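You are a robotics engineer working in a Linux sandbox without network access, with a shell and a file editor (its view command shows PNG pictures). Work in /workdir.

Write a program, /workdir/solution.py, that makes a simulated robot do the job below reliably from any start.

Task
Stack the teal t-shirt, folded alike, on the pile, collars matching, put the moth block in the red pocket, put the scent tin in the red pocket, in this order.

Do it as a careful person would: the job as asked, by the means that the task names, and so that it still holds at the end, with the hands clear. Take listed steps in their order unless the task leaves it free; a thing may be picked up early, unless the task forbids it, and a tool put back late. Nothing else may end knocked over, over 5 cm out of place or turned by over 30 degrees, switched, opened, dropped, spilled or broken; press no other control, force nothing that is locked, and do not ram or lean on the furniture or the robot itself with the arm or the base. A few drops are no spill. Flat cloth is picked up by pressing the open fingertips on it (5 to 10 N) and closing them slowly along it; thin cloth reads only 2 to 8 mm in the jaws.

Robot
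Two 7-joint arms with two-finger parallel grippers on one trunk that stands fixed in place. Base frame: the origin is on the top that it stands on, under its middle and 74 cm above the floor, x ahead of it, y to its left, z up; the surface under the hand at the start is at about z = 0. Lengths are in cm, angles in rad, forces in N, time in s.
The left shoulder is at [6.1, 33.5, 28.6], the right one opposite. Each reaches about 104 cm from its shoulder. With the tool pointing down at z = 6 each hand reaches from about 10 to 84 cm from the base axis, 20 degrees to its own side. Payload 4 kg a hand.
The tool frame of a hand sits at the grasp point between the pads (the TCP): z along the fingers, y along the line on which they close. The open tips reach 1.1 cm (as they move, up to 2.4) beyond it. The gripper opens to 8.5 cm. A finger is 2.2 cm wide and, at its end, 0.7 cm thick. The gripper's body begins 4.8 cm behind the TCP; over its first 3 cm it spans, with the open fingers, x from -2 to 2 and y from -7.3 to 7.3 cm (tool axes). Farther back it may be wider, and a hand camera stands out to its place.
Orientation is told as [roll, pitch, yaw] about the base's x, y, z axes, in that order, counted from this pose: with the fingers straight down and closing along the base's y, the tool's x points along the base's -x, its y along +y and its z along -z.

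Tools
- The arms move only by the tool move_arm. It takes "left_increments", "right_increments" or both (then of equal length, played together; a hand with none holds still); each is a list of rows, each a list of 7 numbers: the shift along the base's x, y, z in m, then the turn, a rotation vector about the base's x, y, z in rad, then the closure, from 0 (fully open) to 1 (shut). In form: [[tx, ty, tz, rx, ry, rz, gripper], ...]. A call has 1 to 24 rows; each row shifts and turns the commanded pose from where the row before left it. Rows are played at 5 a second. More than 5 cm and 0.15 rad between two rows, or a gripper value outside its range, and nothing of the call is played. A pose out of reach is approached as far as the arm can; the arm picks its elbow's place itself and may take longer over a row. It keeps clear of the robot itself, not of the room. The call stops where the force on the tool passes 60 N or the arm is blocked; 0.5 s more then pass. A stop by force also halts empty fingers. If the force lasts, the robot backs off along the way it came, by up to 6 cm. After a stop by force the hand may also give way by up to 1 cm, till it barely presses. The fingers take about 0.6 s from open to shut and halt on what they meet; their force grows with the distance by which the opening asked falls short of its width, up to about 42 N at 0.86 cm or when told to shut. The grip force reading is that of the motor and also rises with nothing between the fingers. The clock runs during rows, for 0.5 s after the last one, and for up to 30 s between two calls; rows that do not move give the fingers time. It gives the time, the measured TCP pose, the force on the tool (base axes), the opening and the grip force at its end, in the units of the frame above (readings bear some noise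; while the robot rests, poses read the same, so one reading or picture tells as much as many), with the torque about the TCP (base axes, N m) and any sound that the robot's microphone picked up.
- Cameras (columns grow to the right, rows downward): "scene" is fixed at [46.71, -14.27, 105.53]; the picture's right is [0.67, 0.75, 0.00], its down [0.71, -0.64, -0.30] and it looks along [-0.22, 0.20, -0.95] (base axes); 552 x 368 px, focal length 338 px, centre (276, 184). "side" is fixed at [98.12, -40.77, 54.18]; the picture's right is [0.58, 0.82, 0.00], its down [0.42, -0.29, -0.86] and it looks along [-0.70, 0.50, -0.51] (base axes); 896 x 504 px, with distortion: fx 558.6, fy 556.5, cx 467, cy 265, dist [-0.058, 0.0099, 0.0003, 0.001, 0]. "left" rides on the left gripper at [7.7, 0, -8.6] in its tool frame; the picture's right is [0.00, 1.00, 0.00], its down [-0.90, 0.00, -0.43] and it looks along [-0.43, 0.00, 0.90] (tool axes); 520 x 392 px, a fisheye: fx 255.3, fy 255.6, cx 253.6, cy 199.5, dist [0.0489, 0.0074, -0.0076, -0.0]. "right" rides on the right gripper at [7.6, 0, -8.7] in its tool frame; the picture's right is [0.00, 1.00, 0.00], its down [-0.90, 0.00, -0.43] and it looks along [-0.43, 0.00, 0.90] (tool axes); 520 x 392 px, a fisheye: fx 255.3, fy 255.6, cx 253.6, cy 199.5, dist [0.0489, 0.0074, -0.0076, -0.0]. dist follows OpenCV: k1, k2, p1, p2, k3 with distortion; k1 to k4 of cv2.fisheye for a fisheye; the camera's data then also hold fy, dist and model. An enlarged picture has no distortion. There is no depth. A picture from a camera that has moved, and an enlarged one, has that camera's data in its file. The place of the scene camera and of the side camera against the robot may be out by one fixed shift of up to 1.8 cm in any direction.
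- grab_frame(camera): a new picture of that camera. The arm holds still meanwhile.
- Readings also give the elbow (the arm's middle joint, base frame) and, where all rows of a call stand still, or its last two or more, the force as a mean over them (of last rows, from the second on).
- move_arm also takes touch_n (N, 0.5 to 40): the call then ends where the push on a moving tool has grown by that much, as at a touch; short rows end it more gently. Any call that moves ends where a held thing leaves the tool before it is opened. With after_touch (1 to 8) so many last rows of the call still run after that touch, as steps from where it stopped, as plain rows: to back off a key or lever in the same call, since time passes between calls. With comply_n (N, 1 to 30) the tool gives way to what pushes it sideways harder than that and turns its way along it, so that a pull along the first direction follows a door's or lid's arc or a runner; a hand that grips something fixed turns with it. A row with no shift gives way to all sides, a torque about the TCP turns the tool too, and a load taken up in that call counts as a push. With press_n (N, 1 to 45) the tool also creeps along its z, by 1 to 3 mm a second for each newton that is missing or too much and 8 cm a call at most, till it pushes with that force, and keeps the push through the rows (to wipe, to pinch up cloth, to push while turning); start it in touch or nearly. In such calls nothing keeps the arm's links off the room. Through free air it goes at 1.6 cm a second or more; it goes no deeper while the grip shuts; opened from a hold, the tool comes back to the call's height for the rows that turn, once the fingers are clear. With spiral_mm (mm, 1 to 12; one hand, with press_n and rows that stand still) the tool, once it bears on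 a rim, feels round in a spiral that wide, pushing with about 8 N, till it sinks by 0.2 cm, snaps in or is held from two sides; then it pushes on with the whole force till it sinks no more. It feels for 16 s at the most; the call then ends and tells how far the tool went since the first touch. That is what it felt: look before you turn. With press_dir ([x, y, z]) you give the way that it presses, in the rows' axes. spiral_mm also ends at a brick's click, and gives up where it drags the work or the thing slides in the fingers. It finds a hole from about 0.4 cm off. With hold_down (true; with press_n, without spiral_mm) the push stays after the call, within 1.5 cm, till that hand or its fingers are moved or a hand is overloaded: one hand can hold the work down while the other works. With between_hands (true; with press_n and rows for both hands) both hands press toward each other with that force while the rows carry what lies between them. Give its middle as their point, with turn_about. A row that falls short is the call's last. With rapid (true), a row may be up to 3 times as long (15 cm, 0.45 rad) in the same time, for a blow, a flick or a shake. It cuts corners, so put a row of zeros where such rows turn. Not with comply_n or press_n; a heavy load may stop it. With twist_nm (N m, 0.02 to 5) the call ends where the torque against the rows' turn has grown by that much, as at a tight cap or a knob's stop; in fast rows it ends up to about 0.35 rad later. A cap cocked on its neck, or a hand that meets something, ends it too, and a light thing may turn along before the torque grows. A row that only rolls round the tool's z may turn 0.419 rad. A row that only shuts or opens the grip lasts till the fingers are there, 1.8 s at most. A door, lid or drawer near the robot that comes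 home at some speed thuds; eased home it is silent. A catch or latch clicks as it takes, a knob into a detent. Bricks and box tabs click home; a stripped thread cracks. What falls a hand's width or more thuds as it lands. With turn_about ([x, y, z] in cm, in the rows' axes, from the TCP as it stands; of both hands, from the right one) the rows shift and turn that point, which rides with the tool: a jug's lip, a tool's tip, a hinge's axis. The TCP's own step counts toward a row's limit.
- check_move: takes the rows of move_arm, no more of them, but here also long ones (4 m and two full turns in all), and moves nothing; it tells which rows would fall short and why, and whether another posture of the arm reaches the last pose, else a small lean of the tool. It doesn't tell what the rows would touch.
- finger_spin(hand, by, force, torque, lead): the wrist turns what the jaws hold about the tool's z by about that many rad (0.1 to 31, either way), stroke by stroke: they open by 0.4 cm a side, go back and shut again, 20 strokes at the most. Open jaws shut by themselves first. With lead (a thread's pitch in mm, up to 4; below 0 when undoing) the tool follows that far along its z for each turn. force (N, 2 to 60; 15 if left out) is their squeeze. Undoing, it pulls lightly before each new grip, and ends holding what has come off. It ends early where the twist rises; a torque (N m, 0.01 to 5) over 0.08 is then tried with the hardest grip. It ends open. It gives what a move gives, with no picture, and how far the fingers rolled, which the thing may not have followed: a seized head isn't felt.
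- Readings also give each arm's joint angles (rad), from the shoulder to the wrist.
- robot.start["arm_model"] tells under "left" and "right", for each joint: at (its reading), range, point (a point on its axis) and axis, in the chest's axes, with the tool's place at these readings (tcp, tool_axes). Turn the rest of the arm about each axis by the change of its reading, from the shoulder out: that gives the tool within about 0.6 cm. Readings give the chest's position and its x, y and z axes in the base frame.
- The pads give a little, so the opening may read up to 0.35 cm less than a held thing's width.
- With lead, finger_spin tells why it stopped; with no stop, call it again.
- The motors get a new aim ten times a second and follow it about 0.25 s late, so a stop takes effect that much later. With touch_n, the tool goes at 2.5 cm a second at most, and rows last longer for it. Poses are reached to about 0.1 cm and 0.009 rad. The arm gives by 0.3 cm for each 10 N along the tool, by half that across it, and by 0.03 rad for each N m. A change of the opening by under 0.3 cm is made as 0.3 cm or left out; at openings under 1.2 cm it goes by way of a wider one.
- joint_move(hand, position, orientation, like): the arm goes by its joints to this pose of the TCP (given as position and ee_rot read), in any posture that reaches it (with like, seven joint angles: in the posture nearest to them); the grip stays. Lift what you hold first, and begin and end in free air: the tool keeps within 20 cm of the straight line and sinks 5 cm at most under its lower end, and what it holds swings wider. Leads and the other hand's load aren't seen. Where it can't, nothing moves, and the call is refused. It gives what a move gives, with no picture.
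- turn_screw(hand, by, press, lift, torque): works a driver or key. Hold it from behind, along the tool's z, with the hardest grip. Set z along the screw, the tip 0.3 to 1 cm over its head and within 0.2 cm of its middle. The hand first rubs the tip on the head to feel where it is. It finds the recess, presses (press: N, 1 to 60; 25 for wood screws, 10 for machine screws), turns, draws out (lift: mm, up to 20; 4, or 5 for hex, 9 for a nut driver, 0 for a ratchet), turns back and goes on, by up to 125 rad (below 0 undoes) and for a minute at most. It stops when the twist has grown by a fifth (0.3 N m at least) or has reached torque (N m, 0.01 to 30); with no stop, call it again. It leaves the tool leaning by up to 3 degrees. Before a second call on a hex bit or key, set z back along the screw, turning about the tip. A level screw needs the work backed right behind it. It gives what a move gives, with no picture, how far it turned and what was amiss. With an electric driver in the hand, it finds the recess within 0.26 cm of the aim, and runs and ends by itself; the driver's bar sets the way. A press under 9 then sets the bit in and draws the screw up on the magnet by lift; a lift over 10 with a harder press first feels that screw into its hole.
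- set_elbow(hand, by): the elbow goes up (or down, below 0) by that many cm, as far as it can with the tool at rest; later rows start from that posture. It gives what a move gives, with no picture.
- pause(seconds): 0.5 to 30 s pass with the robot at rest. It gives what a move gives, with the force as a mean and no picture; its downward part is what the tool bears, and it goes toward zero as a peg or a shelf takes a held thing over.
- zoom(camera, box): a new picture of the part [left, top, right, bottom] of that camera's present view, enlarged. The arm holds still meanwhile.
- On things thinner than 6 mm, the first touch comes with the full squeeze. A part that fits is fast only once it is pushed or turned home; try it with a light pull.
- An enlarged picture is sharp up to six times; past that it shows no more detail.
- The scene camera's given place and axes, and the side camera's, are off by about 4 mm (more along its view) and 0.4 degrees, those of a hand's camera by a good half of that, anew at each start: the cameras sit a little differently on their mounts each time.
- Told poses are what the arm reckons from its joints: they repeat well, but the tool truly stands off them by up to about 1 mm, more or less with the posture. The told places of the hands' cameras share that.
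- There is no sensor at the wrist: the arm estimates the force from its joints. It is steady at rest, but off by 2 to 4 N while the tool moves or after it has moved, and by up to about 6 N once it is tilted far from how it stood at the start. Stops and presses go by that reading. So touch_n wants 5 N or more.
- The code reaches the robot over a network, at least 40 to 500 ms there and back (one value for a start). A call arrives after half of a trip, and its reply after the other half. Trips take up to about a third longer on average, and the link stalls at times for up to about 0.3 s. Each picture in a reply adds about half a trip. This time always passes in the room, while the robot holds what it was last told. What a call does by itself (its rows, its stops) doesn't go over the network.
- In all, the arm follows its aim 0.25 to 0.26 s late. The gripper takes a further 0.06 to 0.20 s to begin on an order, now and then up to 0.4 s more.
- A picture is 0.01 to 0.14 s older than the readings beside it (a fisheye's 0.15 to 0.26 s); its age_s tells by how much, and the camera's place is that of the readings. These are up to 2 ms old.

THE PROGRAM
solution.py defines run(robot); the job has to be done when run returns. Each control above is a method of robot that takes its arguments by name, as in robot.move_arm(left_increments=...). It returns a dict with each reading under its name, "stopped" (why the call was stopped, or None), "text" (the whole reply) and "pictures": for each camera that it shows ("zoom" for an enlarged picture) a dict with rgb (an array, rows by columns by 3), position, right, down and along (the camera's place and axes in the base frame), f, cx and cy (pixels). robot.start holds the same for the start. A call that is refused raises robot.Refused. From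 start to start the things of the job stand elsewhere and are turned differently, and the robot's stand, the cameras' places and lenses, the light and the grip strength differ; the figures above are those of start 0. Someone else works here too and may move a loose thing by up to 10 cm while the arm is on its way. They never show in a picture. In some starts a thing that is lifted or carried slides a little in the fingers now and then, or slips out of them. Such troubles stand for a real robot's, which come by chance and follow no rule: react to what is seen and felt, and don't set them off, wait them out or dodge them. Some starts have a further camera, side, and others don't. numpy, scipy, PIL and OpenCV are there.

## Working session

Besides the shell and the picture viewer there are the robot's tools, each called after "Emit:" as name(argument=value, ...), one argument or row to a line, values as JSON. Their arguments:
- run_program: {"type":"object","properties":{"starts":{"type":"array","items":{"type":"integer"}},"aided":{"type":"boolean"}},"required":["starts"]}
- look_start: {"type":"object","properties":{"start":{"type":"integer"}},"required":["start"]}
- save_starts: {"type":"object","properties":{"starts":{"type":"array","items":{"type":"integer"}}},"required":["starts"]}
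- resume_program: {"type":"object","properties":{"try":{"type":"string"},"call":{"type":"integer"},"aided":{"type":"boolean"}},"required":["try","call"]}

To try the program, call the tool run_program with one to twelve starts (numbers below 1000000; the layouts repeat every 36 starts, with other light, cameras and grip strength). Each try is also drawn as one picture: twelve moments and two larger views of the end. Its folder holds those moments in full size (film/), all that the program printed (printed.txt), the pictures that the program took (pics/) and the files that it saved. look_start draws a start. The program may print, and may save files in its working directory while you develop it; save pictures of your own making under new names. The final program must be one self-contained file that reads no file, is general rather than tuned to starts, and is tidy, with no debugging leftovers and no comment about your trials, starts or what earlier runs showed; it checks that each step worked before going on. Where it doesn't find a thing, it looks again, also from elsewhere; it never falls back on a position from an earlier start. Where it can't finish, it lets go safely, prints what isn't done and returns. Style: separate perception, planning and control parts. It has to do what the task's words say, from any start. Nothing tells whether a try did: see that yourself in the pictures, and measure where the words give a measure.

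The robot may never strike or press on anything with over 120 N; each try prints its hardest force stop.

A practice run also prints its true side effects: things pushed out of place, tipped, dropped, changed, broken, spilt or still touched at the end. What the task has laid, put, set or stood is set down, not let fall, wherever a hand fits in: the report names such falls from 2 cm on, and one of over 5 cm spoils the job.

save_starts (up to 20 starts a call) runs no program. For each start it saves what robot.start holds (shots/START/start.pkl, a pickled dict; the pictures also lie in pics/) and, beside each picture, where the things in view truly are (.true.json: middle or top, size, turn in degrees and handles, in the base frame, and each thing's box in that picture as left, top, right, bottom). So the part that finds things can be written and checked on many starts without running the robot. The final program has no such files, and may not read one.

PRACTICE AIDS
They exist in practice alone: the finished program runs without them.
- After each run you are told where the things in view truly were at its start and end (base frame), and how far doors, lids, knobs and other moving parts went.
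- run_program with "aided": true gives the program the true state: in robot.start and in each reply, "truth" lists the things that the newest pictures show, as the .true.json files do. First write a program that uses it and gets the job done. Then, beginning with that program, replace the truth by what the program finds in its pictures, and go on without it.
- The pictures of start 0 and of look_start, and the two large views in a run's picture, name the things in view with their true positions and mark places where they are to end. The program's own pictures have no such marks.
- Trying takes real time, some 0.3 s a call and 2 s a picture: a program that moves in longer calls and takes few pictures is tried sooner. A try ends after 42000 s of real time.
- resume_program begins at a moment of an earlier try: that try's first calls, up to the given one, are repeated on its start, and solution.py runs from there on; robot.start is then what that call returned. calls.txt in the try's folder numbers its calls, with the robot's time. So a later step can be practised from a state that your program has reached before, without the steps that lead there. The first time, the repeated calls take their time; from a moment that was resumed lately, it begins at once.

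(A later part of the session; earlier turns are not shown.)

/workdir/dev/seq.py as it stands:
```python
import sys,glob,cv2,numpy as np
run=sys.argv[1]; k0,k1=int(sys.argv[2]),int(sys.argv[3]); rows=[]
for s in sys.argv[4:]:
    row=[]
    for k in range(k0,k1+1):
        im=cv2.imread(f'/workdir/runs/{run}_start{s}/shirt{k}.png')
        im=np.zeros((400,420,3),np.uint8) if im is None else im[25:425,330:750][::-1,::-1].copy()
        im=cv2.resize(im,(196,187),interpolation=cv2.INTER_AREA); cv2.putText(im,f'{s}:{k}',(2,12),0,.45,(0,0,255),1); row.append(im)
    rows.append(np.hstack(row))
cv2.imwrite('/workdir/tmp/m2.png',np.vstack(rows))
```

```bash
cd /workdir; for s in 5 14 2 19 16 9 3 0; do echo "=== $s"; grep -E "SITE" runs/010_start$s/log.txt | head -1; awk '/^SHIRT 5/{f=1} /^SHIRT 6/{f=0} f' runs/010_start$s/log.txt | grep -v grab_frame | grep -v "zoom" | cut -c1-420; done
```

```text
=== 5
SITE [23.  0.] 0.3 far 71 left 56
SHIRT 5 Frame(origin=array([22.37354972,  0.10213117]), yaw=np.float64(0.30140317833114133), length=np.float64(43.62037000890611), width=np.float64(16.22620782798406)) [[8.3, 8.3, 8.0, 7.6, 7.2, 6.7, 6.4], [-8.4, -8.3, -8.0, -7.6, -7.1, -6.5, -6.1]]
HOOK strip
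#75 [2113s] swing<take_cloth<double joint_move real 15 sim 7.1   | l [61.3 16.8 16.4] w 8.49 g 0.0 F [-2.1 -0.5 0.7] q [0.3 0.7 0.1 1.2 -0.1 1.2 -2.7]
#76 joint_move ['swing', 'take_cloth', 'double'] REFUSED it found no way there; nothing moved
#77 [2133s] swing<take_cloth<double move_arm real 19 sim 6.8   | r [63.8 7.8 16.4] w 4.17 g 0.0 F [-0.9 -3.0 0.0] q [0.4 1.3 -1.5 0.5 1.4 1.7 -2.8]
#78 [2136s] take_cloth<double<fold_and_stack move_arm real 4 sim 1.3   | l [61.4 17.0 15.6] w 7.08 g 0.2 F [-2.2 2.4 0.7] q [0.3 0.8 0.0 1.2 -0.0 1.2 -2.7] | r [63.7 7.9 15.6] w 4.17 g 0.1 F [-0.9 -2.5 0.7] q [0.4 1.3 -1.5 0.6 1.4 1.7 -2.8]
    ! left hand out of reach, approached as far as the arm can: row 1 (row 1: the arm would meet the other arm; short by 1.9 cm and 0.0 rad)
    ! right hand out of reach, approached as far as the arm can: row 1 (row 1: the arm would meet the other arm; short by 1.9 cm and 0.017 rad)
#81 [2144s] pinch<take_cloth<double move_arm real 4 sim 1.6   | l [61.2 16.8 15.4] w 4.2 g 0.1 F [-2.0 -0.1 1.2] q [0.3 0.8 0.0 1.2 -0.0 1.2 -2.7] | r [63.7 8.0 11.6] w 4.17 g 0.0 F [-0.3 0.6 0.5] q [0.4 1.4 -1.4 0.6 1.4 1.6 -2.8]
    ! left hand out of reach, approached as far as the arm can: row 1 (row 1: the arm would meet the other arm; short by 3.8 cm and 0.0 rad)
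#82 [2147s] let_go<put_shirt_down<fold_and_stack move_arm real 3 sim 1.3   | l [61.2 16.8 15.4] w 5.73 g 0.0 F [-1.9 -0.1 1.2] q [0.3 0.8 0.0 1.2 -0.0 1.2 -2.7] | r [63.7 8.0 11.6] w 5.67 g 0.1 F [-0.3 0.5 0.6] q [0.4 1.4 -1.4 0.6 1.4 1.6 -2.8]
#83 [2149s] rise<let_go<put_shirt_down move_arm real 2 sim 0.9   | l [61.3 16.8 16.9] w 5.73 g 0.0 F [-2.0 0.2 -1.0] q [0.3 0.7 0.1 1.2 -0.0 1.2 -2.7] | r [63.7 8.0 12.9] w 5.67 g 0.1 F [-0.2 0.8 0.3] q [0.4 1.3 -1.4 0.5 1.4 1.7 -2.8]
    ! right hand out of reach, approached as far as the arm can: row 1 (row 1: the arm would meet the other arm; short by 2.1 cm and 0.017 rad)
#84 [2151s] rise<look_down<see_shirt move_arm real 2 sim 0.8   | r [63.6 8.0 13.4] w 5.67 g 0.1 F [0.4 -0.9 -2.8] q [0.4 1.3 -1.4 0.5 1.4 1.7 -2.8]
    ! right hand out of reach, approached as far as the arm can: row 1 (row 1: the arm would meet the other arm; short by 0.8 cm and 0.0 rad)
#85 [2173s] swing<park<look_down joint_move real 23 sim 9.3   | r [32.7 -36.0 38.4] w 5.67 g 0.0 F [-0.3 -0.5 0.5] q [-0.3 -0.2 -0.1 1.8 -0.0 1.4 0.2]
#86 [2177s] look_down<see_shirt<_see_shirt move_arm real 4 sim 1.2   | l [61.3 16.8 17.8] w 8.52 g 0.1 F [-0.9 -1.3 -0.4] q [0.3 0.7 0.1 1.2 -0.0 1.2 -2.7]
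#87 [2195s] swing<look_down<see_shirt joint_move real 18 sim 6.6   | l [37.1 5.1 46.4] w 8.52 g 0.0 F [-1.7 0.0 0.2] q [1.0 0.2 0.3 1.1 0.0 1.7 -0.7]
PACKET Frame(origin=array([21.6921047 , -0.02580743]), yaw=np.float64(0.3016686728955351), length=np.float64(43.16039899350392), width=np.float64(13.219469275775202))
=== 14
SITE [16.  7.] 0.1 far 62 left 56
SHIRT 5 Frame(origin=array([14.64371866,  7.13461267]), yaw=np.float64(0.12387370266457297), length=np.float64(43.37887717651759), width=np.float64(16.570871968820953)) [[7.9, 8.4, 8.2, 8.3, 8.1, 8.2, 8.3], [-7.9, -8.4, -8.4, -8.1, -8.0, -7.6, -7.5]]
HOOK strip
#70 [2142s] swing<take_cloth<double joint_move real 18 sim 6.8   | l [54.9 18.7 16.3] w 8.49 g 0.1 F [-0.4 -0.2 -0.4] q [0.3 0.6 0.1 1.5 -0.0 1.0 -2.6]
#71 [2168s] swing<take_cloth<double joint_move real 25 sim 9.0   | r [56.1 6.4 16.5] w 5.05 g 0.0 F [-0.9 -1.6 1.3] q [0.9 1.0 0.7 0.9 -0.5 1.4 -2.4]
#72 [2173s] take_cloth<double<fold_and_stack move_arm real 6 sim 2.0   | l [54.9 18.7 8.5] w 4.25 g 0.1 F [-0.4 1.7 -0.1] q [0.3 0.7 0.0 1.6 -0.0 0.8 -2.6] | r [56.2 6.3 8.4] w 4.25 g 0.0 F [0.7 -0.8 1.6] q [0.9 1.0 0.6 1.0 -0.6 1.2 -2.4]
#75 [2192s] pinch<take_cloth<double move_arm real 15 sim 1.5   | l [54.9 18.7 3.5] w 4.25 g 0.0 F [-0.8 0.1 -0.5] q [0.3 0.8 0.0 1.6 -0.0 0.7 -2.5] | r [56.1 6.4 3.5] w 4.25 g 0.1 F [-1.0 -1.4 1.7] q [0.9 1.1 0.6 1.1 -0.6 1.2 -2.4]
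#76 [2281s] pinch<take_cloth<double move_arm real 89 sim 2.3   | l [53.8 17.5 2.7] w 0.31 g 21.7 F [1.6 2.0 5.7] q [0.3 0.8 0.1 1.7 -0.1 0.7 -2.6] | r [54.6 7.3 2.8] w 0.28 g 31.1 F [1.9 -0.5 5.2] q [1.0 1.1 0.6 1.1 -0.6 1.1 -2.4]
    ! the right wrist leant on something, up to 4 N
#77 [2355s] carry<double<fold_and_stack move_arm real 74 sim 1.2   | l [51.4 17.8 8.0] w 0.31 g 21.5 F [0.9 -0.5 -1.0] q [0.1 0.7 -0.2 1.8 -0.1 0.7 -2.2] | r [52.6 6.2 8.0] w 0.28 g 31.7 F [-0.8 0.4 0.9] q [0.9 0.9 0.5 1.3 -0.7 1.0 -2.1]
#78 [2626s] carry<double<fold_and_stack move_arm real 271 sim 5.4   | l [11.6 12.6 3.8] w 0.31 g 21.6 F [0.0 -1.3 0.1] q [1.1 0.5 -0.2 2.5 0.3 0.3 -2.8] | r [13.5 0.8 3.8] w 0.28 g 30.5 F [-1.1 -1.5 0.3] q [1.4 0.6 0.0 2.2 -0.0 0.4 -2.1]
#79 [2701s] release<double<fold_and_stack move_arm real 75 sim 2.2   | l [6.6 15.1 10.8] w 4.96 g 0.0 F [-1.2 -0.9 -2.3] q [1.3 0.2 -0.2 2.5 0.0 0.6 -2.7] | r [9.4 -3.0 10.8] w 5.05 g 0.1 F [-1.3 -0.6 1.9] q [1.5 0.3 0.0 2.3 -0.0 0.6 -2.2]
#80 [2704s] rise<look_down<see_shirt move_arm real 3 sim 1.0   | l [6.6 15.0 14.4] w 4.96 g 0.1 F [0.1 -1.3 -1.9] q [1.3 0.1 -0.2 2.4 -0.0 0.8 -2.7] | r [9.4 -2.9 14.4] w 5.05 g 0.0 F [-0.1 -1.6 1.1] q [1.5 0.2 0.0 2.2 -0.0 0.7 -2.2]
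#81 [2727s] swing<park<look_down joint_move real 22 sim 7.7   | r [32.7 -36.0 38.4] w 5.05 g 0.0 F [-0.1 -0.7 -0.8] q [-0.3 -0.2 -0.1 1.8 -0.0 1.4 0.2]
#82 [2731s] look_down<see_shirt<_see_shirt move_arm real 5 sim 1.2   | l [6.6 15.0 15.4] w 8.53 g 0.0 F [-1.1 -1.2 -1.4] q [1.3 0.1 -0.2 2.4 -0.0 0.8 -2.6]
#83 [2746s] swing<look_down<see_shirt joint_move real 15 sim 5.1   | l [17.3 8.1 46.5] w 8.53 g 0.0 F [-1.0 -0.7 -1.1] q [0.8 -0.1 -0.4 1.5 0.1 1.7 -1.2]
PACKET Frame(origin=array([10.31506485,  6.68274905]), yaw=np.float64(0.1444073939770285), length=np.float64(21.527712244830646), width=np.float64(17.097898838382008))
=== 2
SITE [22.  9.] 0.4 far 72 left 66
SHIRT 5 Frame(origin=array([21.16598728,  9.3765276 ]), yaw=np.float64(0.39292244025971046), length=np.float64(42.878954912498855), width=np.float64(18.677667105545105)) [[8.9, 9.4, 9.3, 9.0, 8.2, 7.7, 6.8], [-9.2, -9.5, -9.3, -8.9, -8.2, -7.6, -6.9]]
HOOK strip
#74 [2487s] swing<take_cloth<double joint_move real 22 sim 7.3   | l [57.7 29.6 16.4] w 8.53 g 0.1 F [1.4 -0.5 -0.9] q [0.1 0.6 0.1 1.5 -0.1 1.1 -2.6]
#75 [2513s] swing<take_cloth<double joint_move real 26 sim 8.2   | r [61.7 11.3 16.4] w 5.0 g 0.0 F [-0.3 -1.2 -1.1] q [0.7 1.0 0.4 0.9 -0.6 1.2 -2.1]
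#76 [2517s] take_cloth<double<fold_and_stack move_arm real 4 sim 1.3   | l [57.6 29.8 8.4] w 4.16 g 0.1 F [-1.2 -2.7 -1.4] q [0.1 0.7 0.1 1.6 -0.1 0.9 -2.5] | r [61.7 20.5 8.3] w 4.2 g 0.0 F [-0.6 -0.2 -0.9] q [0.8 1.2 0.4 0.5 -0.6 1.2 -2.3]
#79 [2536s] pinch<take_cloth<double move_arm real 15 sim 1.2   | l [57.7 29.6 3.6] w 4.16 g 0.2 F [0.4 -1.8 -1.3] q [0.1 0.8 0.1 1.6 -0.1 0.8 -2.5] | r [62.0 20.8 4.2] w 4.2 g 0.4 F [-0.6 -0.1 2.2] q [0.8 1.3 0.4 0.5 -0.6 1.2 -2.3]
#80 [2638s] pinch<take_cloth<double move_arm real 101 sim 2.4   | l [56.9 28.3 2.7] w 0.32 g 22.7 F [1.8 2.7 7.5] q [0.2 0.8 0.1 1.6 -0.1 0.7 -2.5] | r [60.5 21.3 2.8] w 0.24 g 34.9 F [2.1 -2.7 5.2] q [0.8 1.3 0.4 0.6 -0.6 1.1 -2.3]
#81 [2697s] carry<double<fold_and_stack move_arm real 59 sim 1.0   | l [54.5 28.0 7.9] w 0.28 g 22.1 F [1.8 -2.8 -0.4] q [-0.0 0.6 -0.0 1.8 -0.2 0.6 -2.3] | r [58.4 20.1 7.6] w 0.24 g 33.9 F [-1.2 -0.4 -1.3] q [0.8 1.2 0.3 0.7 -0.6 1.2 -2.0]
#82 [2914s] carry<double<fold_and_stack move_arm real 217 sim 6.1   | l [16.8 12.8 4.6] w 0.32 g 22.2 F [2.7 4.8 -3.9] q [0.9 0.5 -0.2 2.5 0.3 0.2 -2.7] | r [18.7 3.1 4.0] w 0.24 g 34.1 F [-1.8 -5.4 3.8] q [1.0 0.6 -0.4 2.1 0.5 0.5 -2.3]
    ! left hand out of reach, approached as far as the arm can: row 17 (row 17: the arm would meet the other arm; short by 1.2 cm and 0.052 rad)
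#83 [2958s] release<double<fold_and_stack move_arm real 44 sim 2.0   | l [11.4 13.6 11.8] w 5.0 g 0.1 F [0.2 0.4 -0.9] q [1.0 0.2 -0.3 2.4 0.1 0.6 -2.7] | r [15.7 -1.4 10.8] w 5.08 g 0.1 F [0.2 -0.5 -1.4] q [0.9 0.4 -0.5 2.2 0.3 0.6 -2.3]
#84 [2960s] rise<look_down<see_shirt move_arm real 2 sim 1.0   | l [11.5 13.6 14.3] w 5.0 g 0.2 F [1.4 -0.9 1.9] q [1.0 0.1 -0.3 2.4 0.0 0.7 -2.6] | r [15.7 -1.3 14.4] w 5.08 g 0.1 F [-1.9 -0.5 -0.9] q [0.9 0.3 -0.5 2.1 0.2 0.8 -2.2]
#85 [2982s] swing<park<look_down joint_move real 21 sim 7.7   | r [32.7 -36.0 38.4] w 5.08 g 0.1 F [-0.7 -0.4 -1.8] q [-0.3 -0.2 -0.1 1.8 -0.0 1.4 0.2]
#86 [2986s] look_down<see_shirt<_see_shirt move_arm real 5 sim 1.3   | l [11.4 13.5 15.4] w 8.48 g 0.1 F [0.4 -1.1 2.0] q [1.0 0.1 -0.3 2.4 0.0 0.8 -2.6]
#87 [3001s] swing<look_down<see_shirt joint_move real 15 sim 5.6   | l [23.3 12.4 46.4] w 8.48 g 0.1 F [-0.9 -0.4 -0.9] q [0.7 -0.1 -0.3 1.5 0.1 1.7 -0.9]
PACKET Frame(origin=array([15.7962155 ,  7.27346299]), yaw=np.float64(0.3509370884782199), length=np.float64(22.822183847554072), width=np.float64(18.983834657445207))
=== 19
SITE [27. 14.] 0.3 far 72 left 66
SHIRT 5 Frame(origin=array([25.93143346, 12.47658233]), yaw=np.float64(0.3719357383309879), length=np.float64(43.492467583642096), width=np.float64(16.34123275059239)) [[8.1, 8.3, 8.2, 7.8, 7.5, 6.9, 6.2], [-8.2, -8.2, -8.1, -8.1, -8.0, -8.1, -8.4]]
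HOOK strip
#74 [2113s] swing<take_cloth<double joint_move real 15 sim 7.0   | l [64.0 31.5 16.4] w 8.51 g 0.1 F [-1.0 -0.1 0.7] q [0.2 0.8 0.4 1.2 -0.3 1.2 -2.3]
#75 [2130s] swing<take_cloth<double joint_move real 17 sim 7.4   | r [66.4 11.1 16.2] w 5.01 g 0.0 F [1.9 -1.5 0.1] q [0.6 1.0 0.2 0.8 -0.5 1.1 -2.1]
#76 [2134s] take_cloth<double<fold_and_stack move_arm real 3 sim 1.3   | l [63.9 31.5 8.4] w 4.17 g 0.0 F [1.6 -0.1 1.1] q [0.2 0.9 0.4 1.3 -0.3 1.0 -2.3] | r [66.4 20.0 8.2] w 4.2 g 0.0 F [0.7 0.0 -1.2] q [0.7 1.2 0.2 0.6 -0.5 1.1 -2.3]
#79 [2168s] pinch<take_cloth<double move_arm real 31 sim 2.0   | l [63.9 31.4 3.5] w 4.17 g 0.0 F [0.6 -0.3 0.1] q [0.2 0.9 0.3 1.3 -0.3 0.9 -2.3] | r [66.4 20.0 3.3] w 4.2 g 0.1 F [1.5 -0.6 0.1] q [0.7 1.3 0.2 0.6 -0.5 1.0 -2.3]
#80 [2252s] pinch<take_cloth<double move_arm real 83 sim 2.9   | l [63.0 30.0 2.8] w 0.31 g 16.4 F [0.6 2.4 6.4] q [0.2 0.9 0.3 1.4 -0.4 0.9 -2.3] | r [64.9 20.9 3.0] w 0.39 g 6.0 F [2.4 0.6 7.9] q [0.7 1.3 0.2 0.6 -0.5 1.0 -2.2]
#81 [2339s] carry<double<fold_and_stack move_arm real 87 sim 2.2   | l [60.6 30.0 8.0] w 0.28 g 15.9 F [0.4 -1.2 -0.2] q [0.1 0.8 0.2 1.5 -0.4 0.9 -2.0] | r [63.3 19.9 8.2] w 0.39 g 5.2 F [0.9 2.0 -0.6] q [0.6 1.2 0.1 0.7 -0.5 1.1 -2.1]
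#82 [2613s] carry<double<fold_and_stack move_arm real 274 sim 5.1   | l [22.5 16.3 5.5] w 0.28 g 16.1 F [0.3 0.1 0.8] q [0.8 0.4 0.0 2.5 -0.1 0.3 -2.1] | r [25.6 6.5 3.8] w 0.39 g 5.6 F [-0.3 -0.3 -0.2] q [0.9 0.7 -0.2 1.9 0.3 0.6 -1.9]
    ! left hand out of reach, approached as far as the arm can: row 17 (row 17: the arm would meet the other arm; short by 2.1 cm and 0.07 rad)
#83 [2688s] release<double<fold_and_stack move_arm real 75 sim 2.0   | l [17.1 17.7 12.4] w 5.04 g 0.1 F [1.0 0.1 -0.7] q [0.9 0.1 0.0 2.5 -0.1 0.6 -2.3] | r [22.4 1.9 10.7] w 5.01 g 0.1 F [0.3 -1.6 0.0] q [0.9 0.5 -0.3 2.0 0.2 0.7 -1.9]
#84 [2692s] rise<look_down<see_shirt move_arm real 3 sim 0.9   | l [17.2 17.6 14.4] w 5.04 g 0.0 F [1.0 0.2 0.6] q [0.9 0.1 0.0 2.4 -0.0 0.7 -2.3] | r [22.3 2.0 14.4] w 5.01 g 0.0 F [0.8 -0.1 -0.7] q [0.9 0.4 -0.3 1.9 0.2 0.8 -1.8]
#85 [2715s] swing<park<look_down joint_move real 23 sim 6.6   | r [32.8 -36.0 38.4] w 5.01 g 0.0 F [1.1 -1.3 -0.9] q [-0.3 -0.2 -0.1 1.8 -0.0 1.4 0.2]
#86 [2720s] look_down<see_shirt<_see_shirt move_arm real 5 sim 1.2   | l [17.2 17.7 15.4] w 8.51 g 0.0 F [0.4 -0.1 -0.1] q [0.9 0.0 0.0 2.4 -0.0 0.8 -2.3]
#87 [2738s] swing<look_down<see_shirt joint_move real 18 sim 5.5   | l [28.1 15.5 46.4] w 8.51 g 0.0 F [0.6 -0.2 -0.9] q [0.4 -0.1 -0.3 1.5 0.0 1.7 -0.7]
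PACKET Frame(origin=array([22.10462197, 11.04670059]), yaw=np.float64(0.3594992980763627), length=np.float64(21.964754818344215), width=np.float64(16.713708779740166))
=== 16
SITE [21.  7.] 0.7 far 61 left 56
SHIRT 5 Frame(origin=array([20.46906875,  6.50955798]), yaw=np.float64(0.7298860385074142), length=np.float64(42.69149011199938), width=np.float64(16.74080807585164)) [[8.2, 8.4, 8.4, 8.2, 7.7, 7.3, 6.5], [-8.1, -8.4, -8.3, -8.3, -8.1, -8.0, -8.3]]
HOOK strip
#70 [2063s] swing<take_cloth<double joint_move real 17 sim 8.5   | l [49.3 37.2 16.4] w 8.48 g 0.0 F [0.5 -0.7 2.0] q [-0.0 0.5 0.1 1.8 -0.1 0.9 -2.7]
#71 [2079s] swing<take_cloth<double joint_move real 16 sim 6.7   | r [55.1 13.4 16.2] w 4.96 g 0.1 F [1.8 -0.4 3.5] q [0.7 0.9 0.1 1.1 -0.4 1.1 -1.9]
#72 [2084s] take_cloth<double<fold_and_stack move_arm real 5 sim 2.2   | l [49.3 37.1 8.4] w 4.24 g 0.1 F [0.6 0.0 1.4] q [-0.0 0.6 0.1 1.9 -0.1 0.7 -2.7] | r [55.2 27.4 8.4] w 4.36 g 0.2 F [-0.5 1.3 2.9] q [0.8 1.2 0.2 0.5 -0.5 1.2 -2.1]
#75 [2100s] pinch<take_cloth<double move_arm real 12 sim 1.7   | l [49.2 37.1 3.5] w 4.24 g 0.0 F [1.3 -0.2 2.6] q [-0.0 0.7 0.1 1.9 -0.1 0.6 -2.7] | r [55.0 27.4 3.6] w 4.36 g 0.1 F [0.9 -0.9 1.5] q [0.8 1.3 0.2 0.5 -0.5 1.2 -2.1]
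#76 [2157s] pinch<take_cloth<double move_arm real 57 sim 2.5   | l [48.8 35.4 2.8] w 0.0 g 4.6 F [1.5 -0.3 4.3] q [-0.0 0.7 0.1 1.9 -0.1 0.5 -2.7] | r [53.3 27.5 3.1] w 0.28 g 13.5 F [2.2 -0.1 5.5] q [0.8 1.2 0.1 0.6 -0.5 1.1 -2.1]
#77 [2201s] pinch<take_cloth<double move_arm real 43 sim 1.6   | l [49.1 36.6 6.4] w 4.16 g 0.1 F [1.5 -1.1 1.8] q [-0.0 0.6 0.1 1.9 -0.1 0.6 -2.7]
#78 [2231s] pinch<take_cloth<double move_arm real 31 sim 0.9   | l [49.1 36.6 3.5] w 4.16 g 0.1 F [1.3 0.2 2.3] q [-0.0 0.7 0.1 1.9 -0.1 0.6 -2.7]
#79 [2368s] pinch<take_cloth<double move_arm real 136 sim 2.5   | l [48.7 34.9 2.7] w 0.2 g 2.5 F [-1.0 0.8 4.3] q [0.0 0.7 0.1 1.9 -0.1 0.5 -2.7]
#80 [2457s] carry<double<fold_and_stack move_arm real 90 sim 2.2   | l [46.5 34.0 8.2] w 0.2 g 2.2 F [0.2 -0.8 2.3] q [-0.3 0.5 -0.1 2.1 -0.2 0.5 -2.3] | r [52.1 25.9 7.7] w 0.28 g 13.0 F [1.4 -0.6 2.0] q [0.8 1.2 0.1 0.7 -0.5 1.2 -1.9]
#81 [2728s] carry<double<fold_and_stack move_arm real 271 sim 6.8   | l [15.0 7.2 3.7] w 0.2 g 2.0 F [0.8 0.1 1.4] q [1.3 0.5 0.1 2.4 -0.3 0.2 -2.6] | r [22.4 0.4 3.9] w 0.28 g 13.1 F [1.0 1.4 2.3] q [1.1 0.6 0.0 2.1 -0.0 0.4 -1.2]
#82 [2782s] release<double<fold_and_stack move_arm real 54 sim 2.1   | l [9.6 6.6 10.8] w 5.04 g 0.1 F [0.2 -0.3 0.7] q [1.7 0.3 0.3 2.4 -0.2 0.5 -2.7] | r [21.0 -4.8 10.8] w 5.0 g 0.2 F [2.0 -0.9 0.3] q [1.1 0.4 0.0 2.2 -0.0 0.6 -1.2]
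#83 [2786s] rise<look_down<see_shirt move_arm real 4 sim 0.9   | l [9.7 6.6 14.4] w 5.04 g 0.1 F [1.4 -0.7 0.0] q [1.7 0.2 0.3 2.3 -0.1 0.7 -2.8] | r [21.0 -4.8 14.5] w 5.0 g 0.0 F [1.7 0.1 0.4] q [1.1 0.3 0.0 2.2 -0.0 0.7 -1.2]
#84 [2799s] swing<park<look_down joint_move real 13 sim 4.8   | r [32.7 -36.0 38.4] w 5.0 g 0.0 F [1.6 -0.4 0.3] q [-0.3 -0.2 -0.1 1.8 -0.0 1.4 0.2]
#85 [2803s] look_down<see_shirt<_see_shirt move_arm real 4 sim 1.4   | l [9.7 6.6 15.4] w 8.52 g 0.0 F [0.7 -0.4 0.3] q [1.7 0.1 0.3 2.3 -0.1 0.7 -2.8]
#86 [2819s] swing<look_down<see_shirt joint_move real 17 sim 6.1   | l [21.1 11.9 46.4] w 8.52 g 0.1 F [0.9 -0.3 1.9] q [0.7 -0.2 -0.3 1.5 0.0 1.7 -1.0]
PACKET Frame(origin=array([17.42046983,  5.07682976]), yaw=np.float64(0.5873897817611233), length=np.float64(19.67133141486559), width=np.float64(17.1956411655938))
=== 9
SITE [19.  6.] 0.5 far 62 left 56
SHIRT 5 Frame(origin=array([18.73101942,  5.33959876]), yaw=np.float64(0.5582097202095819), length=np.float64(43.52756849632115), width=np.float64(16.260379215662006)) [[8.1, 8.1, 8.1, 8.0, 7.8, 7.6, 7.5], [-7.9, -8.2, -8.1, -8.2, -8.3, -8.2, -9.5]]
HOOK strip
#70 [2167s] swing<take_cloth<double joint_move real 19 sim 8.5   | l [50.8 32.1 16.4] w 8.53 g 0.1 F [1.5 -0.1 -1.2] q [0.1 0.5 0.1 1.7 -0.0 0.9 -2.7]
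#71 [2186s] swing<take_cloth<double joint_move real 20 sim 7.7   | r [56.9 11.8 16.4] w 5.0 g 0.1 F [-1.2 0.4 3.5] q [0.8 1.0 0.4 0.8 -0.4 1.3 -2.1]
#72 [2192s] take_cloth<double<fold_and_stack move_arm real 6 sim 1.8   | l [50.8 32.1 8.4] w 4.21 g 0.0 F [0.9 0.9 0.1] q [0.1 0.6 0.1 1.8 -0.1 0.7 -2.7] | r [56.9 19.3 8.4] w 4.21 g 0.0 F [0.7 -0.8 1.2] q [0.9 1.2 0.4 0.6 -0.4 1.3 -2.3]
#75 [2208s] pinch<take_cloth<double move_arm real 11 sim 2.0   | l [50.8 32.1 3.5] w 4.21 g 0.1 F [1.3 0.0 -0.6] q [0.1 0.7 0.1 1.8 -0.1 0.6 -2.7] | r [57.1 19.5 4.1] w 4.21 g 0.0 F [-0.4 1.0 5.5] q [0.9 1.3 0.4 0.6 -0.4 1.3 -2.3]
#76 [2359s] pinch<take_cloth<double move_arm real 150 sim 3.0   | l [50.3 30.5 2.8] w 0.32 g 35.6 F [3.3 3.5 7.3] q [0.1 0.7 0.1 1.9 -0.1 0.6 -2.7] | r [55.2 19.6 3.0] w 0.22 g 35.6 F [-0.2 2.0 4.9] q [0.9 1.2 0.4 0.7 -0.4 1.2 -2.3]
#77 [2437s] carry<double<fold_and_stack move_arm real 78 sim 1.6   | l [47.8 30.0 8.0] w 0.32 g 35.6 F [1.2 1.0 -0.8] q [-0.2 0.6 -0.2 2.0 -0.1 0.5 -2.3] | r [53.9 18.0 8.2] w 0.22 g 35.7 F [1.1 1.6 1.2] q [0.8 1.1 0.3 0.8 -0.5 1.2 -2.0]
#78 [2685s] carry<double<fold_and_stack move_arm real 248 sim 5.0   | l [13.5 9.5 3.7] w 0.32 g 35.4 F [2.8 0.3 1.7] q [1.2 0.5 -0.0 2.5 0.1 0.2 -2.9] | r [21.8 -1.4 3.7] w 0.14 g 35.4 F [-1.5 1.8 3.2] q [1.2 0.6 0.1 2.2 -0.1 0.4 -1.3]
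#79 [2752s] release<double<fold_and_stack move_arm real 67 sim 2.1   | l [8.0 9.8 10.7] w 4.97 g 0.1 F [1.5 -1.1 -1.1] q [1.6 0.2 0.1 2.4 -0.1 0.5 -2.8] | r [19.6 -6.4 10.8] w 5.04 g 0.2 F [-0.6 1.6 0.5] q [1.2 0.3 0.2 2.3 -0.1 0.6 -1.3]
#80 [2758s] rise<look_down<see_shirt move_arm real 6 sim 1.8   | l [8.0 9.8 14.4] w 4.97 g 0.1 F [0.0 0.9 -2.5] q [1.6 0.1 0.1 2.4 -0.0 0.7 -2.8] | r [19.5 -6.4 14.4] w 5.04 g 0.1 F [0.5 -1.0 0.9] q [1.2 0.2 0.2 2.2 -0.1 0.7 -1.4]
#81 [2773s] swing<park<look_down joint_move real 16 sim 5.3   | r [32.7 -36.0 38.4] w 5.04 g 0.1 F [-0.9 1.1 1.0] q [-0.3 -0.2 -0.1 1.8 -0.0 1.4 0.2]
#82 [2777s] look_down<see_shirt<_see_shirt move_arm real 4 sim 1.5   | l [8.0 9.8 15.4] w 8.53 g 0.0 F [1.9 -0.2 -1.4] q [1.6 0.1 0.1 2.4 -0.0 0.7 -2.8]
#83 [2795s] swing<look_down<see_shirt joint_move real 18 sim 6.1   | l [20.2 9.5 46.4] w 8.53 g 0.0 F [2.1 -0.4 -1.9] q [0.7 -0.1 -0.3 1.5 0.1 1.7 -1.1]
PACKET Frame(origin=array([16.00271159,  2.35872721]), yaw=np.float64(0.7204361024864943), length=np.float64(21.11285466255515), width=np.float64(17.948427299893588))
=== 3
SITE [24.  0.] 0.3 far 71 left 45
SHIRT 5 Frame(origin=array([23.68044722, -1.00984435]), yaw=np.float64(0.30275969662327895), length=np.float64(43.60491078962286), width=np.float64(17.025688228748336)) [[8.3, 8.6, 8.6, 8.3, 8.1, 7.9, 7.6], [-8.4, -8.5, -8.6, -8.3, -8.2, -8.3, -9.0]]
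HOOK strip
#74 [1968s] swing<take_cloth<double joint_move real 15 sim 6.6   | l [61.7 16.7 16.3] w 8.53 g 0.0 F [0.7 -1.4 0.0] q [0.5 0.8 0.5 1.2 -0.4 1.2 -2.5]
#75 [1990s] swing<take_cloth<double joint_move real 22 sim 7.9   | r [64.2 3.5 16.4] w 5.04 g 0.1 F [-1.0 -0.9 0.6] q [0.6 1.1 0.3 0.5 -0.3 1.5 -2.3]
#76 [1995s] take_cloth<double<fold_and_stack move_arm real 5 sim 1.7   | l [61.7 16.7 8.4] w 4.18 g 0.0 F [-0.4 -0.8 1.4] q [0.5 0.9 0.5 1.3 -0.4 1.0 -2.5] | r [64.2 3.4 8.4] w 4.1 g 0.0 F [-1.9 -0.1 0.4] q [0.7 1.1 0.3 0.7 -0.3 1.4 -2.3]
#79 [2010s] pinch<take_cloth<double move_arm real 12 sim 1.2   | l [61.8 16.7 3.5] w 4.18 g 0.1 F [0.1 -0.7 0.9] q [0.5 0.9 0.4 1.3 -0.4 1.0 -2.4] | r [64.1 3.4 3.5] w 4.1 g 0.1 F [-0.4 -1.2 0.6] q [0.7 1.2 0.3 0.7 -0.3 1.3 -2.3]
#80 [2085s] pinch<take_cloth<double move_arm real 75 sim 2.4   | l [60.7 15.3 2.8] w 0.36 g 27.4 F [2.6 2.0 6.6] q [0.5 0.9 0.4 1.4 -0.4 0.9 -2.5] | r [62.7 4.0 2.8] w 0.32 g 23.6 F [0.9 -2.2 5.3] q [0.7 1.2 0.3 0.8 -0.3 1.2 -2.3]
#81 [2128s] carry<double<fold_and_stack move_arm real 43 sim 1.2   | l [58.2 15.3 8.0] w 0.36 g 27.1 F [1.1 -1.2 1.6] q [0.4 0.8 0.3 1.5 -0.5 0.8 -2.1] | r [60.8 2.7 7.9] w 0.32 g 23.7 F [-1.4 -0.4 0.0] q [0.6 1.0 0.2 1.0 -0.4 1.1 -2.1]
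#82 [2275s] carry<double<fold_and_stack move_arm real 147 sim 4.0   | l [20.0 3.8 3.8] w 0.36 g 26.8 F [1.4 0.0 1.0] q [1.3 0.6 0.2 2.3 -0.3 0.3 -2.2] | r [25.4 -8.5 3.9] w 0.32 g 24.0 F [-1.2 -0.4 1.7] q [0.9 0.5 0.1 2.3 -0.1 0.3 -1.4]
#83 [2373s] release<double<fold_and_stack move_arm real 98 sim 1.9   | l [14.7 5.5 10.8] w 5.04 g 0.1 F [-0.1 0.0 0.1] q [1.5 0.3 0.3 2.3 -0.2 0.5 -2.4] | r [21.9 -12.8 10.8] w 4.97 g 0.1 F [-1.0 -0.9 -0.6] q [1.0 0.3 0.1 2.4 -0.1 0.5 -1.4]
#84 [2375s] rise<look_down<see_shirt move_arm real 2 sim 0.8   | l [14.8 5.5 14.4] w 5.04 g 0.0 F [0.4 -0.5 0.1] q [1.6 0.2 0.4 2.3 -0.1 0.7 -2.5] | r [21.9 -12.8 14.4] w 4.97 g 0.1 F [-1.0 -0.6 -0.5] q [1.0 0.1 0.1 2.3 -0.0 0.7 -1.4]
#85 [2391s] swing<park<look_down joint_move real 16 sim 5.3   | r [32.8 -36.0 38.4] w 4.97 g 0.0 F [-1.6 -0.4 -0.3] q [-0.3 -0.2 -0.1 1.8 -0.0 1.4 0.2]
#86 [2395s] look_down<see_shirt<_see_shirt move_arm real 4 sim 1.3   | l [14.8 5.5 15.4] w 8.53 g 0.0 F [0.1 -0.7 0.4] q [1.6 0.2 0.4 2.2 -0.1 0.7 -2.5]
#87 [2411s] swing<look_down<see_shirt joint_move real 16 sim 5.0   | l [26.0 1.4 46.4] w 8.53 g 0.0 F [-0.5 0.4 1.1] q [1.4 0.1 0.4 1.3 0.1 1.7 -1.0]
PACKET Frame(origin=array([19.30448448, -2.84593514]), yaw=np.float64(0.36089888750623844), length=np.float64(22.260303770967717), width=np.float64(18.048303693226387))
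=== 0
SITE [26. 18.] 0.1 far 71 left 61
SHIRT 5 Frame(origin=array([25.22005834, 18.01735183]), yaw=np.float64(0.13337856740357235), length=np.float64(42.90050780209499), width=np.float64(17.00984205602486)) [[8.2, 8.6, 8.4, 8.2, 8.0, 8.0, 7.8], [-8.0, -8.8, -8.6, -8.2, -8.0, -7.7, -7.5]]
HOOK strip
#74 [2113s] swing<take_cloth<double joint_move real 13 sim 6.9   | l [64.5 29.5 16.3] w 8.51 g 0.2 F [-0.5 -0.3 -0.2] q [0.3 0.8 0.4 1.2 -0.3 1.2 -2.2]
#75 [2133s] swing<take_cloth<double joint_move real 21 sim 8.1   | r [66.4 11.4 16.3] w 5.0 g 0.2 F [-0.3 -0.1 1.1] q [0.7 1.0 0.5 0.7 -0.6 1.2 -2.4]
#76 [2137s] take_cloth<double<fold_and_stack move_arm real 3 sim 1.1   | l [64.5 29.5 8.3] w 4.25 g 0.0 F [0.1 0.0 -0.2] q [0.3 0.9 0.4 1.3 -0.4 1.1 -2.1] | r [66.5 17.2 8.4] w 4.22 g 0.0 F [0.7 0.2 0.3] q [0.8 1.2 0.5 0.6 -0.7 1.2 -2.5]
#79 [2168s] pinch<take_cloth<double move_arm real 26 sim 2.0   | l [64.4 29.5 3.6] w 4.25 g 0.0 F [-0.8 0.0 -0.8] q [0.3 0.9 0.4 1.3 -0.4 0.9 -2.1] | r [66.4 17.0 3.3] w 4.22 g 0.2 F [0.8 -0.8 -0.2] q [0.8 1.3 0.5 0.6 -0.7 1.1 -2.5]
#80 [2241s] pinch<take_cloth<double move_arm real 74 sim 2.3   | l [63.4 28.4 2.8] w 0.37 g 28.4 F [0.8 1.0 6.2] q [0.3 0.9 0.4 1.4 -0.4 0.9 -2.1] | r [65.2 18.2 3.0] w 0.3 g 41.6 F [1.2 -1.3 5.8] q [0.8 1.3 0.5 0.6 -0.7 1.1 -2.5]
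#81 [2305s] carry<double<fold_and_stack move_arm real 64 sim 1.0   | l [61.1 28.7 7.8] w 0.37 g 28.0 F [-0.6 0.8 -1.1] q [0.1 0.8 0.3 1.5 -0.5 0.9 -1.8] | r [63.0 17.2 7.5] w 0.3 g 42.0 F [-0.2 -0.1 -1.2] q [0.7 1.2 0.4 0.8 -0.7 1.1 -2.2]
#82 [2567s] carry<double<fold_and_stack move_arm real 262 sim 4.9   | l [22.3 23.4 3.9] w 0.37 g 27.8 F [0.4 0.3 -0.3] q [0.6 0.5 0.1 2.5 -0.1 0.4 -1.5] | r [22.7 11.9 4.1] w 0.3 g 41.7 F [-0.3 0.7 -0.5] q [1.4 0.7 0.3 1.7 -0.3 0.7 -1.8]
#83 [2667s] release<double<fold_and_stack move_arm real 100 sim 2.0   | l [17.6 25.7 10.7] w 5.0 g 0.0 F [-0.3 2.0 -2.1] q [0.6 0.3 0.1 2.5 -0.0 0.7 -1.6] | r [18.7 8.1 11.1] w 5.03 g 0.1 F [0.0 0.4 -0.6] q [1.5 0.5 0.4 1.9 -0.3 0.8 -1.9]
#84 [2671s] rise<look_down<see_shirt move_arm real 3 sim 0.9   | l [17.6 25.6 14.3] w 5.0 g 0.1 F [0.2 1.9 -2.8] q [0.6 0.2 0.1 2.4 -0.0 0.9 -1.6] | r [18.7 8.1 14.4] w 5.03 g 0.1 F [0.5 0.6 -0.1] q [1.5 0.5 0.4 1.8 -0.2 0.9 -1.9]
#85 [2691s] swing<park<look_down joint_move real 20 sim 6.8   | r [32.7 -36.0 38.4] w 5.03 g 0.0 F [1.0 0.5 -0.2] q [-0.3 -0.2 -0.1 1.8 -0.0 1.4 0.2]
#86 [2695s] look_down<see_shirt<_see_shirt move_arm real 4 sim 1.3   | l [17.6 25.6 15.3] w 8.51 g 0.0 F [0.0 1.5 -2.5] q [0.6 0.1 0.1 2.4 0.0 0.9 -1.6]
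#87 [2708s] swing<look_down<see_shirt joint_move real 12 sim 3.7   | l [27.8 19.1 46.4] w 8.51 g 0.0 F [-0.3 -0.1 -0.9] q [0.4 -0.2 -0.2 1.5 0.0 1.7 -0.6]
PACKET Frame(origin=array([19.6339268 , 17.30434621]), yaw=np.float64(0.1191400703446388), length=np.float64(22.642658493374164), width=np.float64(17.514351788955437))
```

```bash
cd /workdir; python3 dev/seq.py 010 8 17 0 2 3 4 7 9; cp tmp/m2.png tmp/m1.png; python3 dev/seq.py 010 8 17 13 14 16 17 19 5
```

```text
[ WARN:0@0.388] global loadsave.cpp:275 findDecoder imread_('/workdir/runs/010_start4/shirt17.png'): can't open/read file: check file path/integrity
[ WARN:0@0.458] global loadsave.cpp:275 findDecoder imread_('/workdir/runs/010_start7/shirt16.png'): can't open/read file: check file path/integrity
[ WARN:0@0.459] global loadsave.cpp:275 findDecoder imread_('/workdir/runs/010_start7/shirt17.png'): can't open/read file: check file path/integrity
[ WARN:0@0.080] global loadsave.cpp:275 findDecoder imread_('/workdir/runs/010_start13/shirt16.png'): can't open/read file: check file path/integrity
[ WARN:0@0.081] global loadsave.cpp:275 findDecoder imread_('/workdir/runs/010_start13/shirt17.png'): can't open/read file: check file path/integrity
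[ WARN:0@0.242] global loadsave.cpp:275 findDecoder imread_('/workdir/runs/010_start16/shirt16.png'): can't open/read file: check file path/integrity
[ WARN:0@0.243] global loadsave.cpp:275 findDecoder imread_('/workdir/runs/010_start16/shirt17.png'): can't open/read file: check file path/integrity
[ WARN:0@0.338] global loadsave.cpp:275 findDecoder imread_('/workdir/runs/010_start17/shirt16.png'): can't open/read file: check file path/integrity
[ WARN:0@0.339] global loadsave.cpp:275 findDecoder imread_('/workdir/runs/010_start17/shirt17.png'): can't open/read file: check file path/integrity
```

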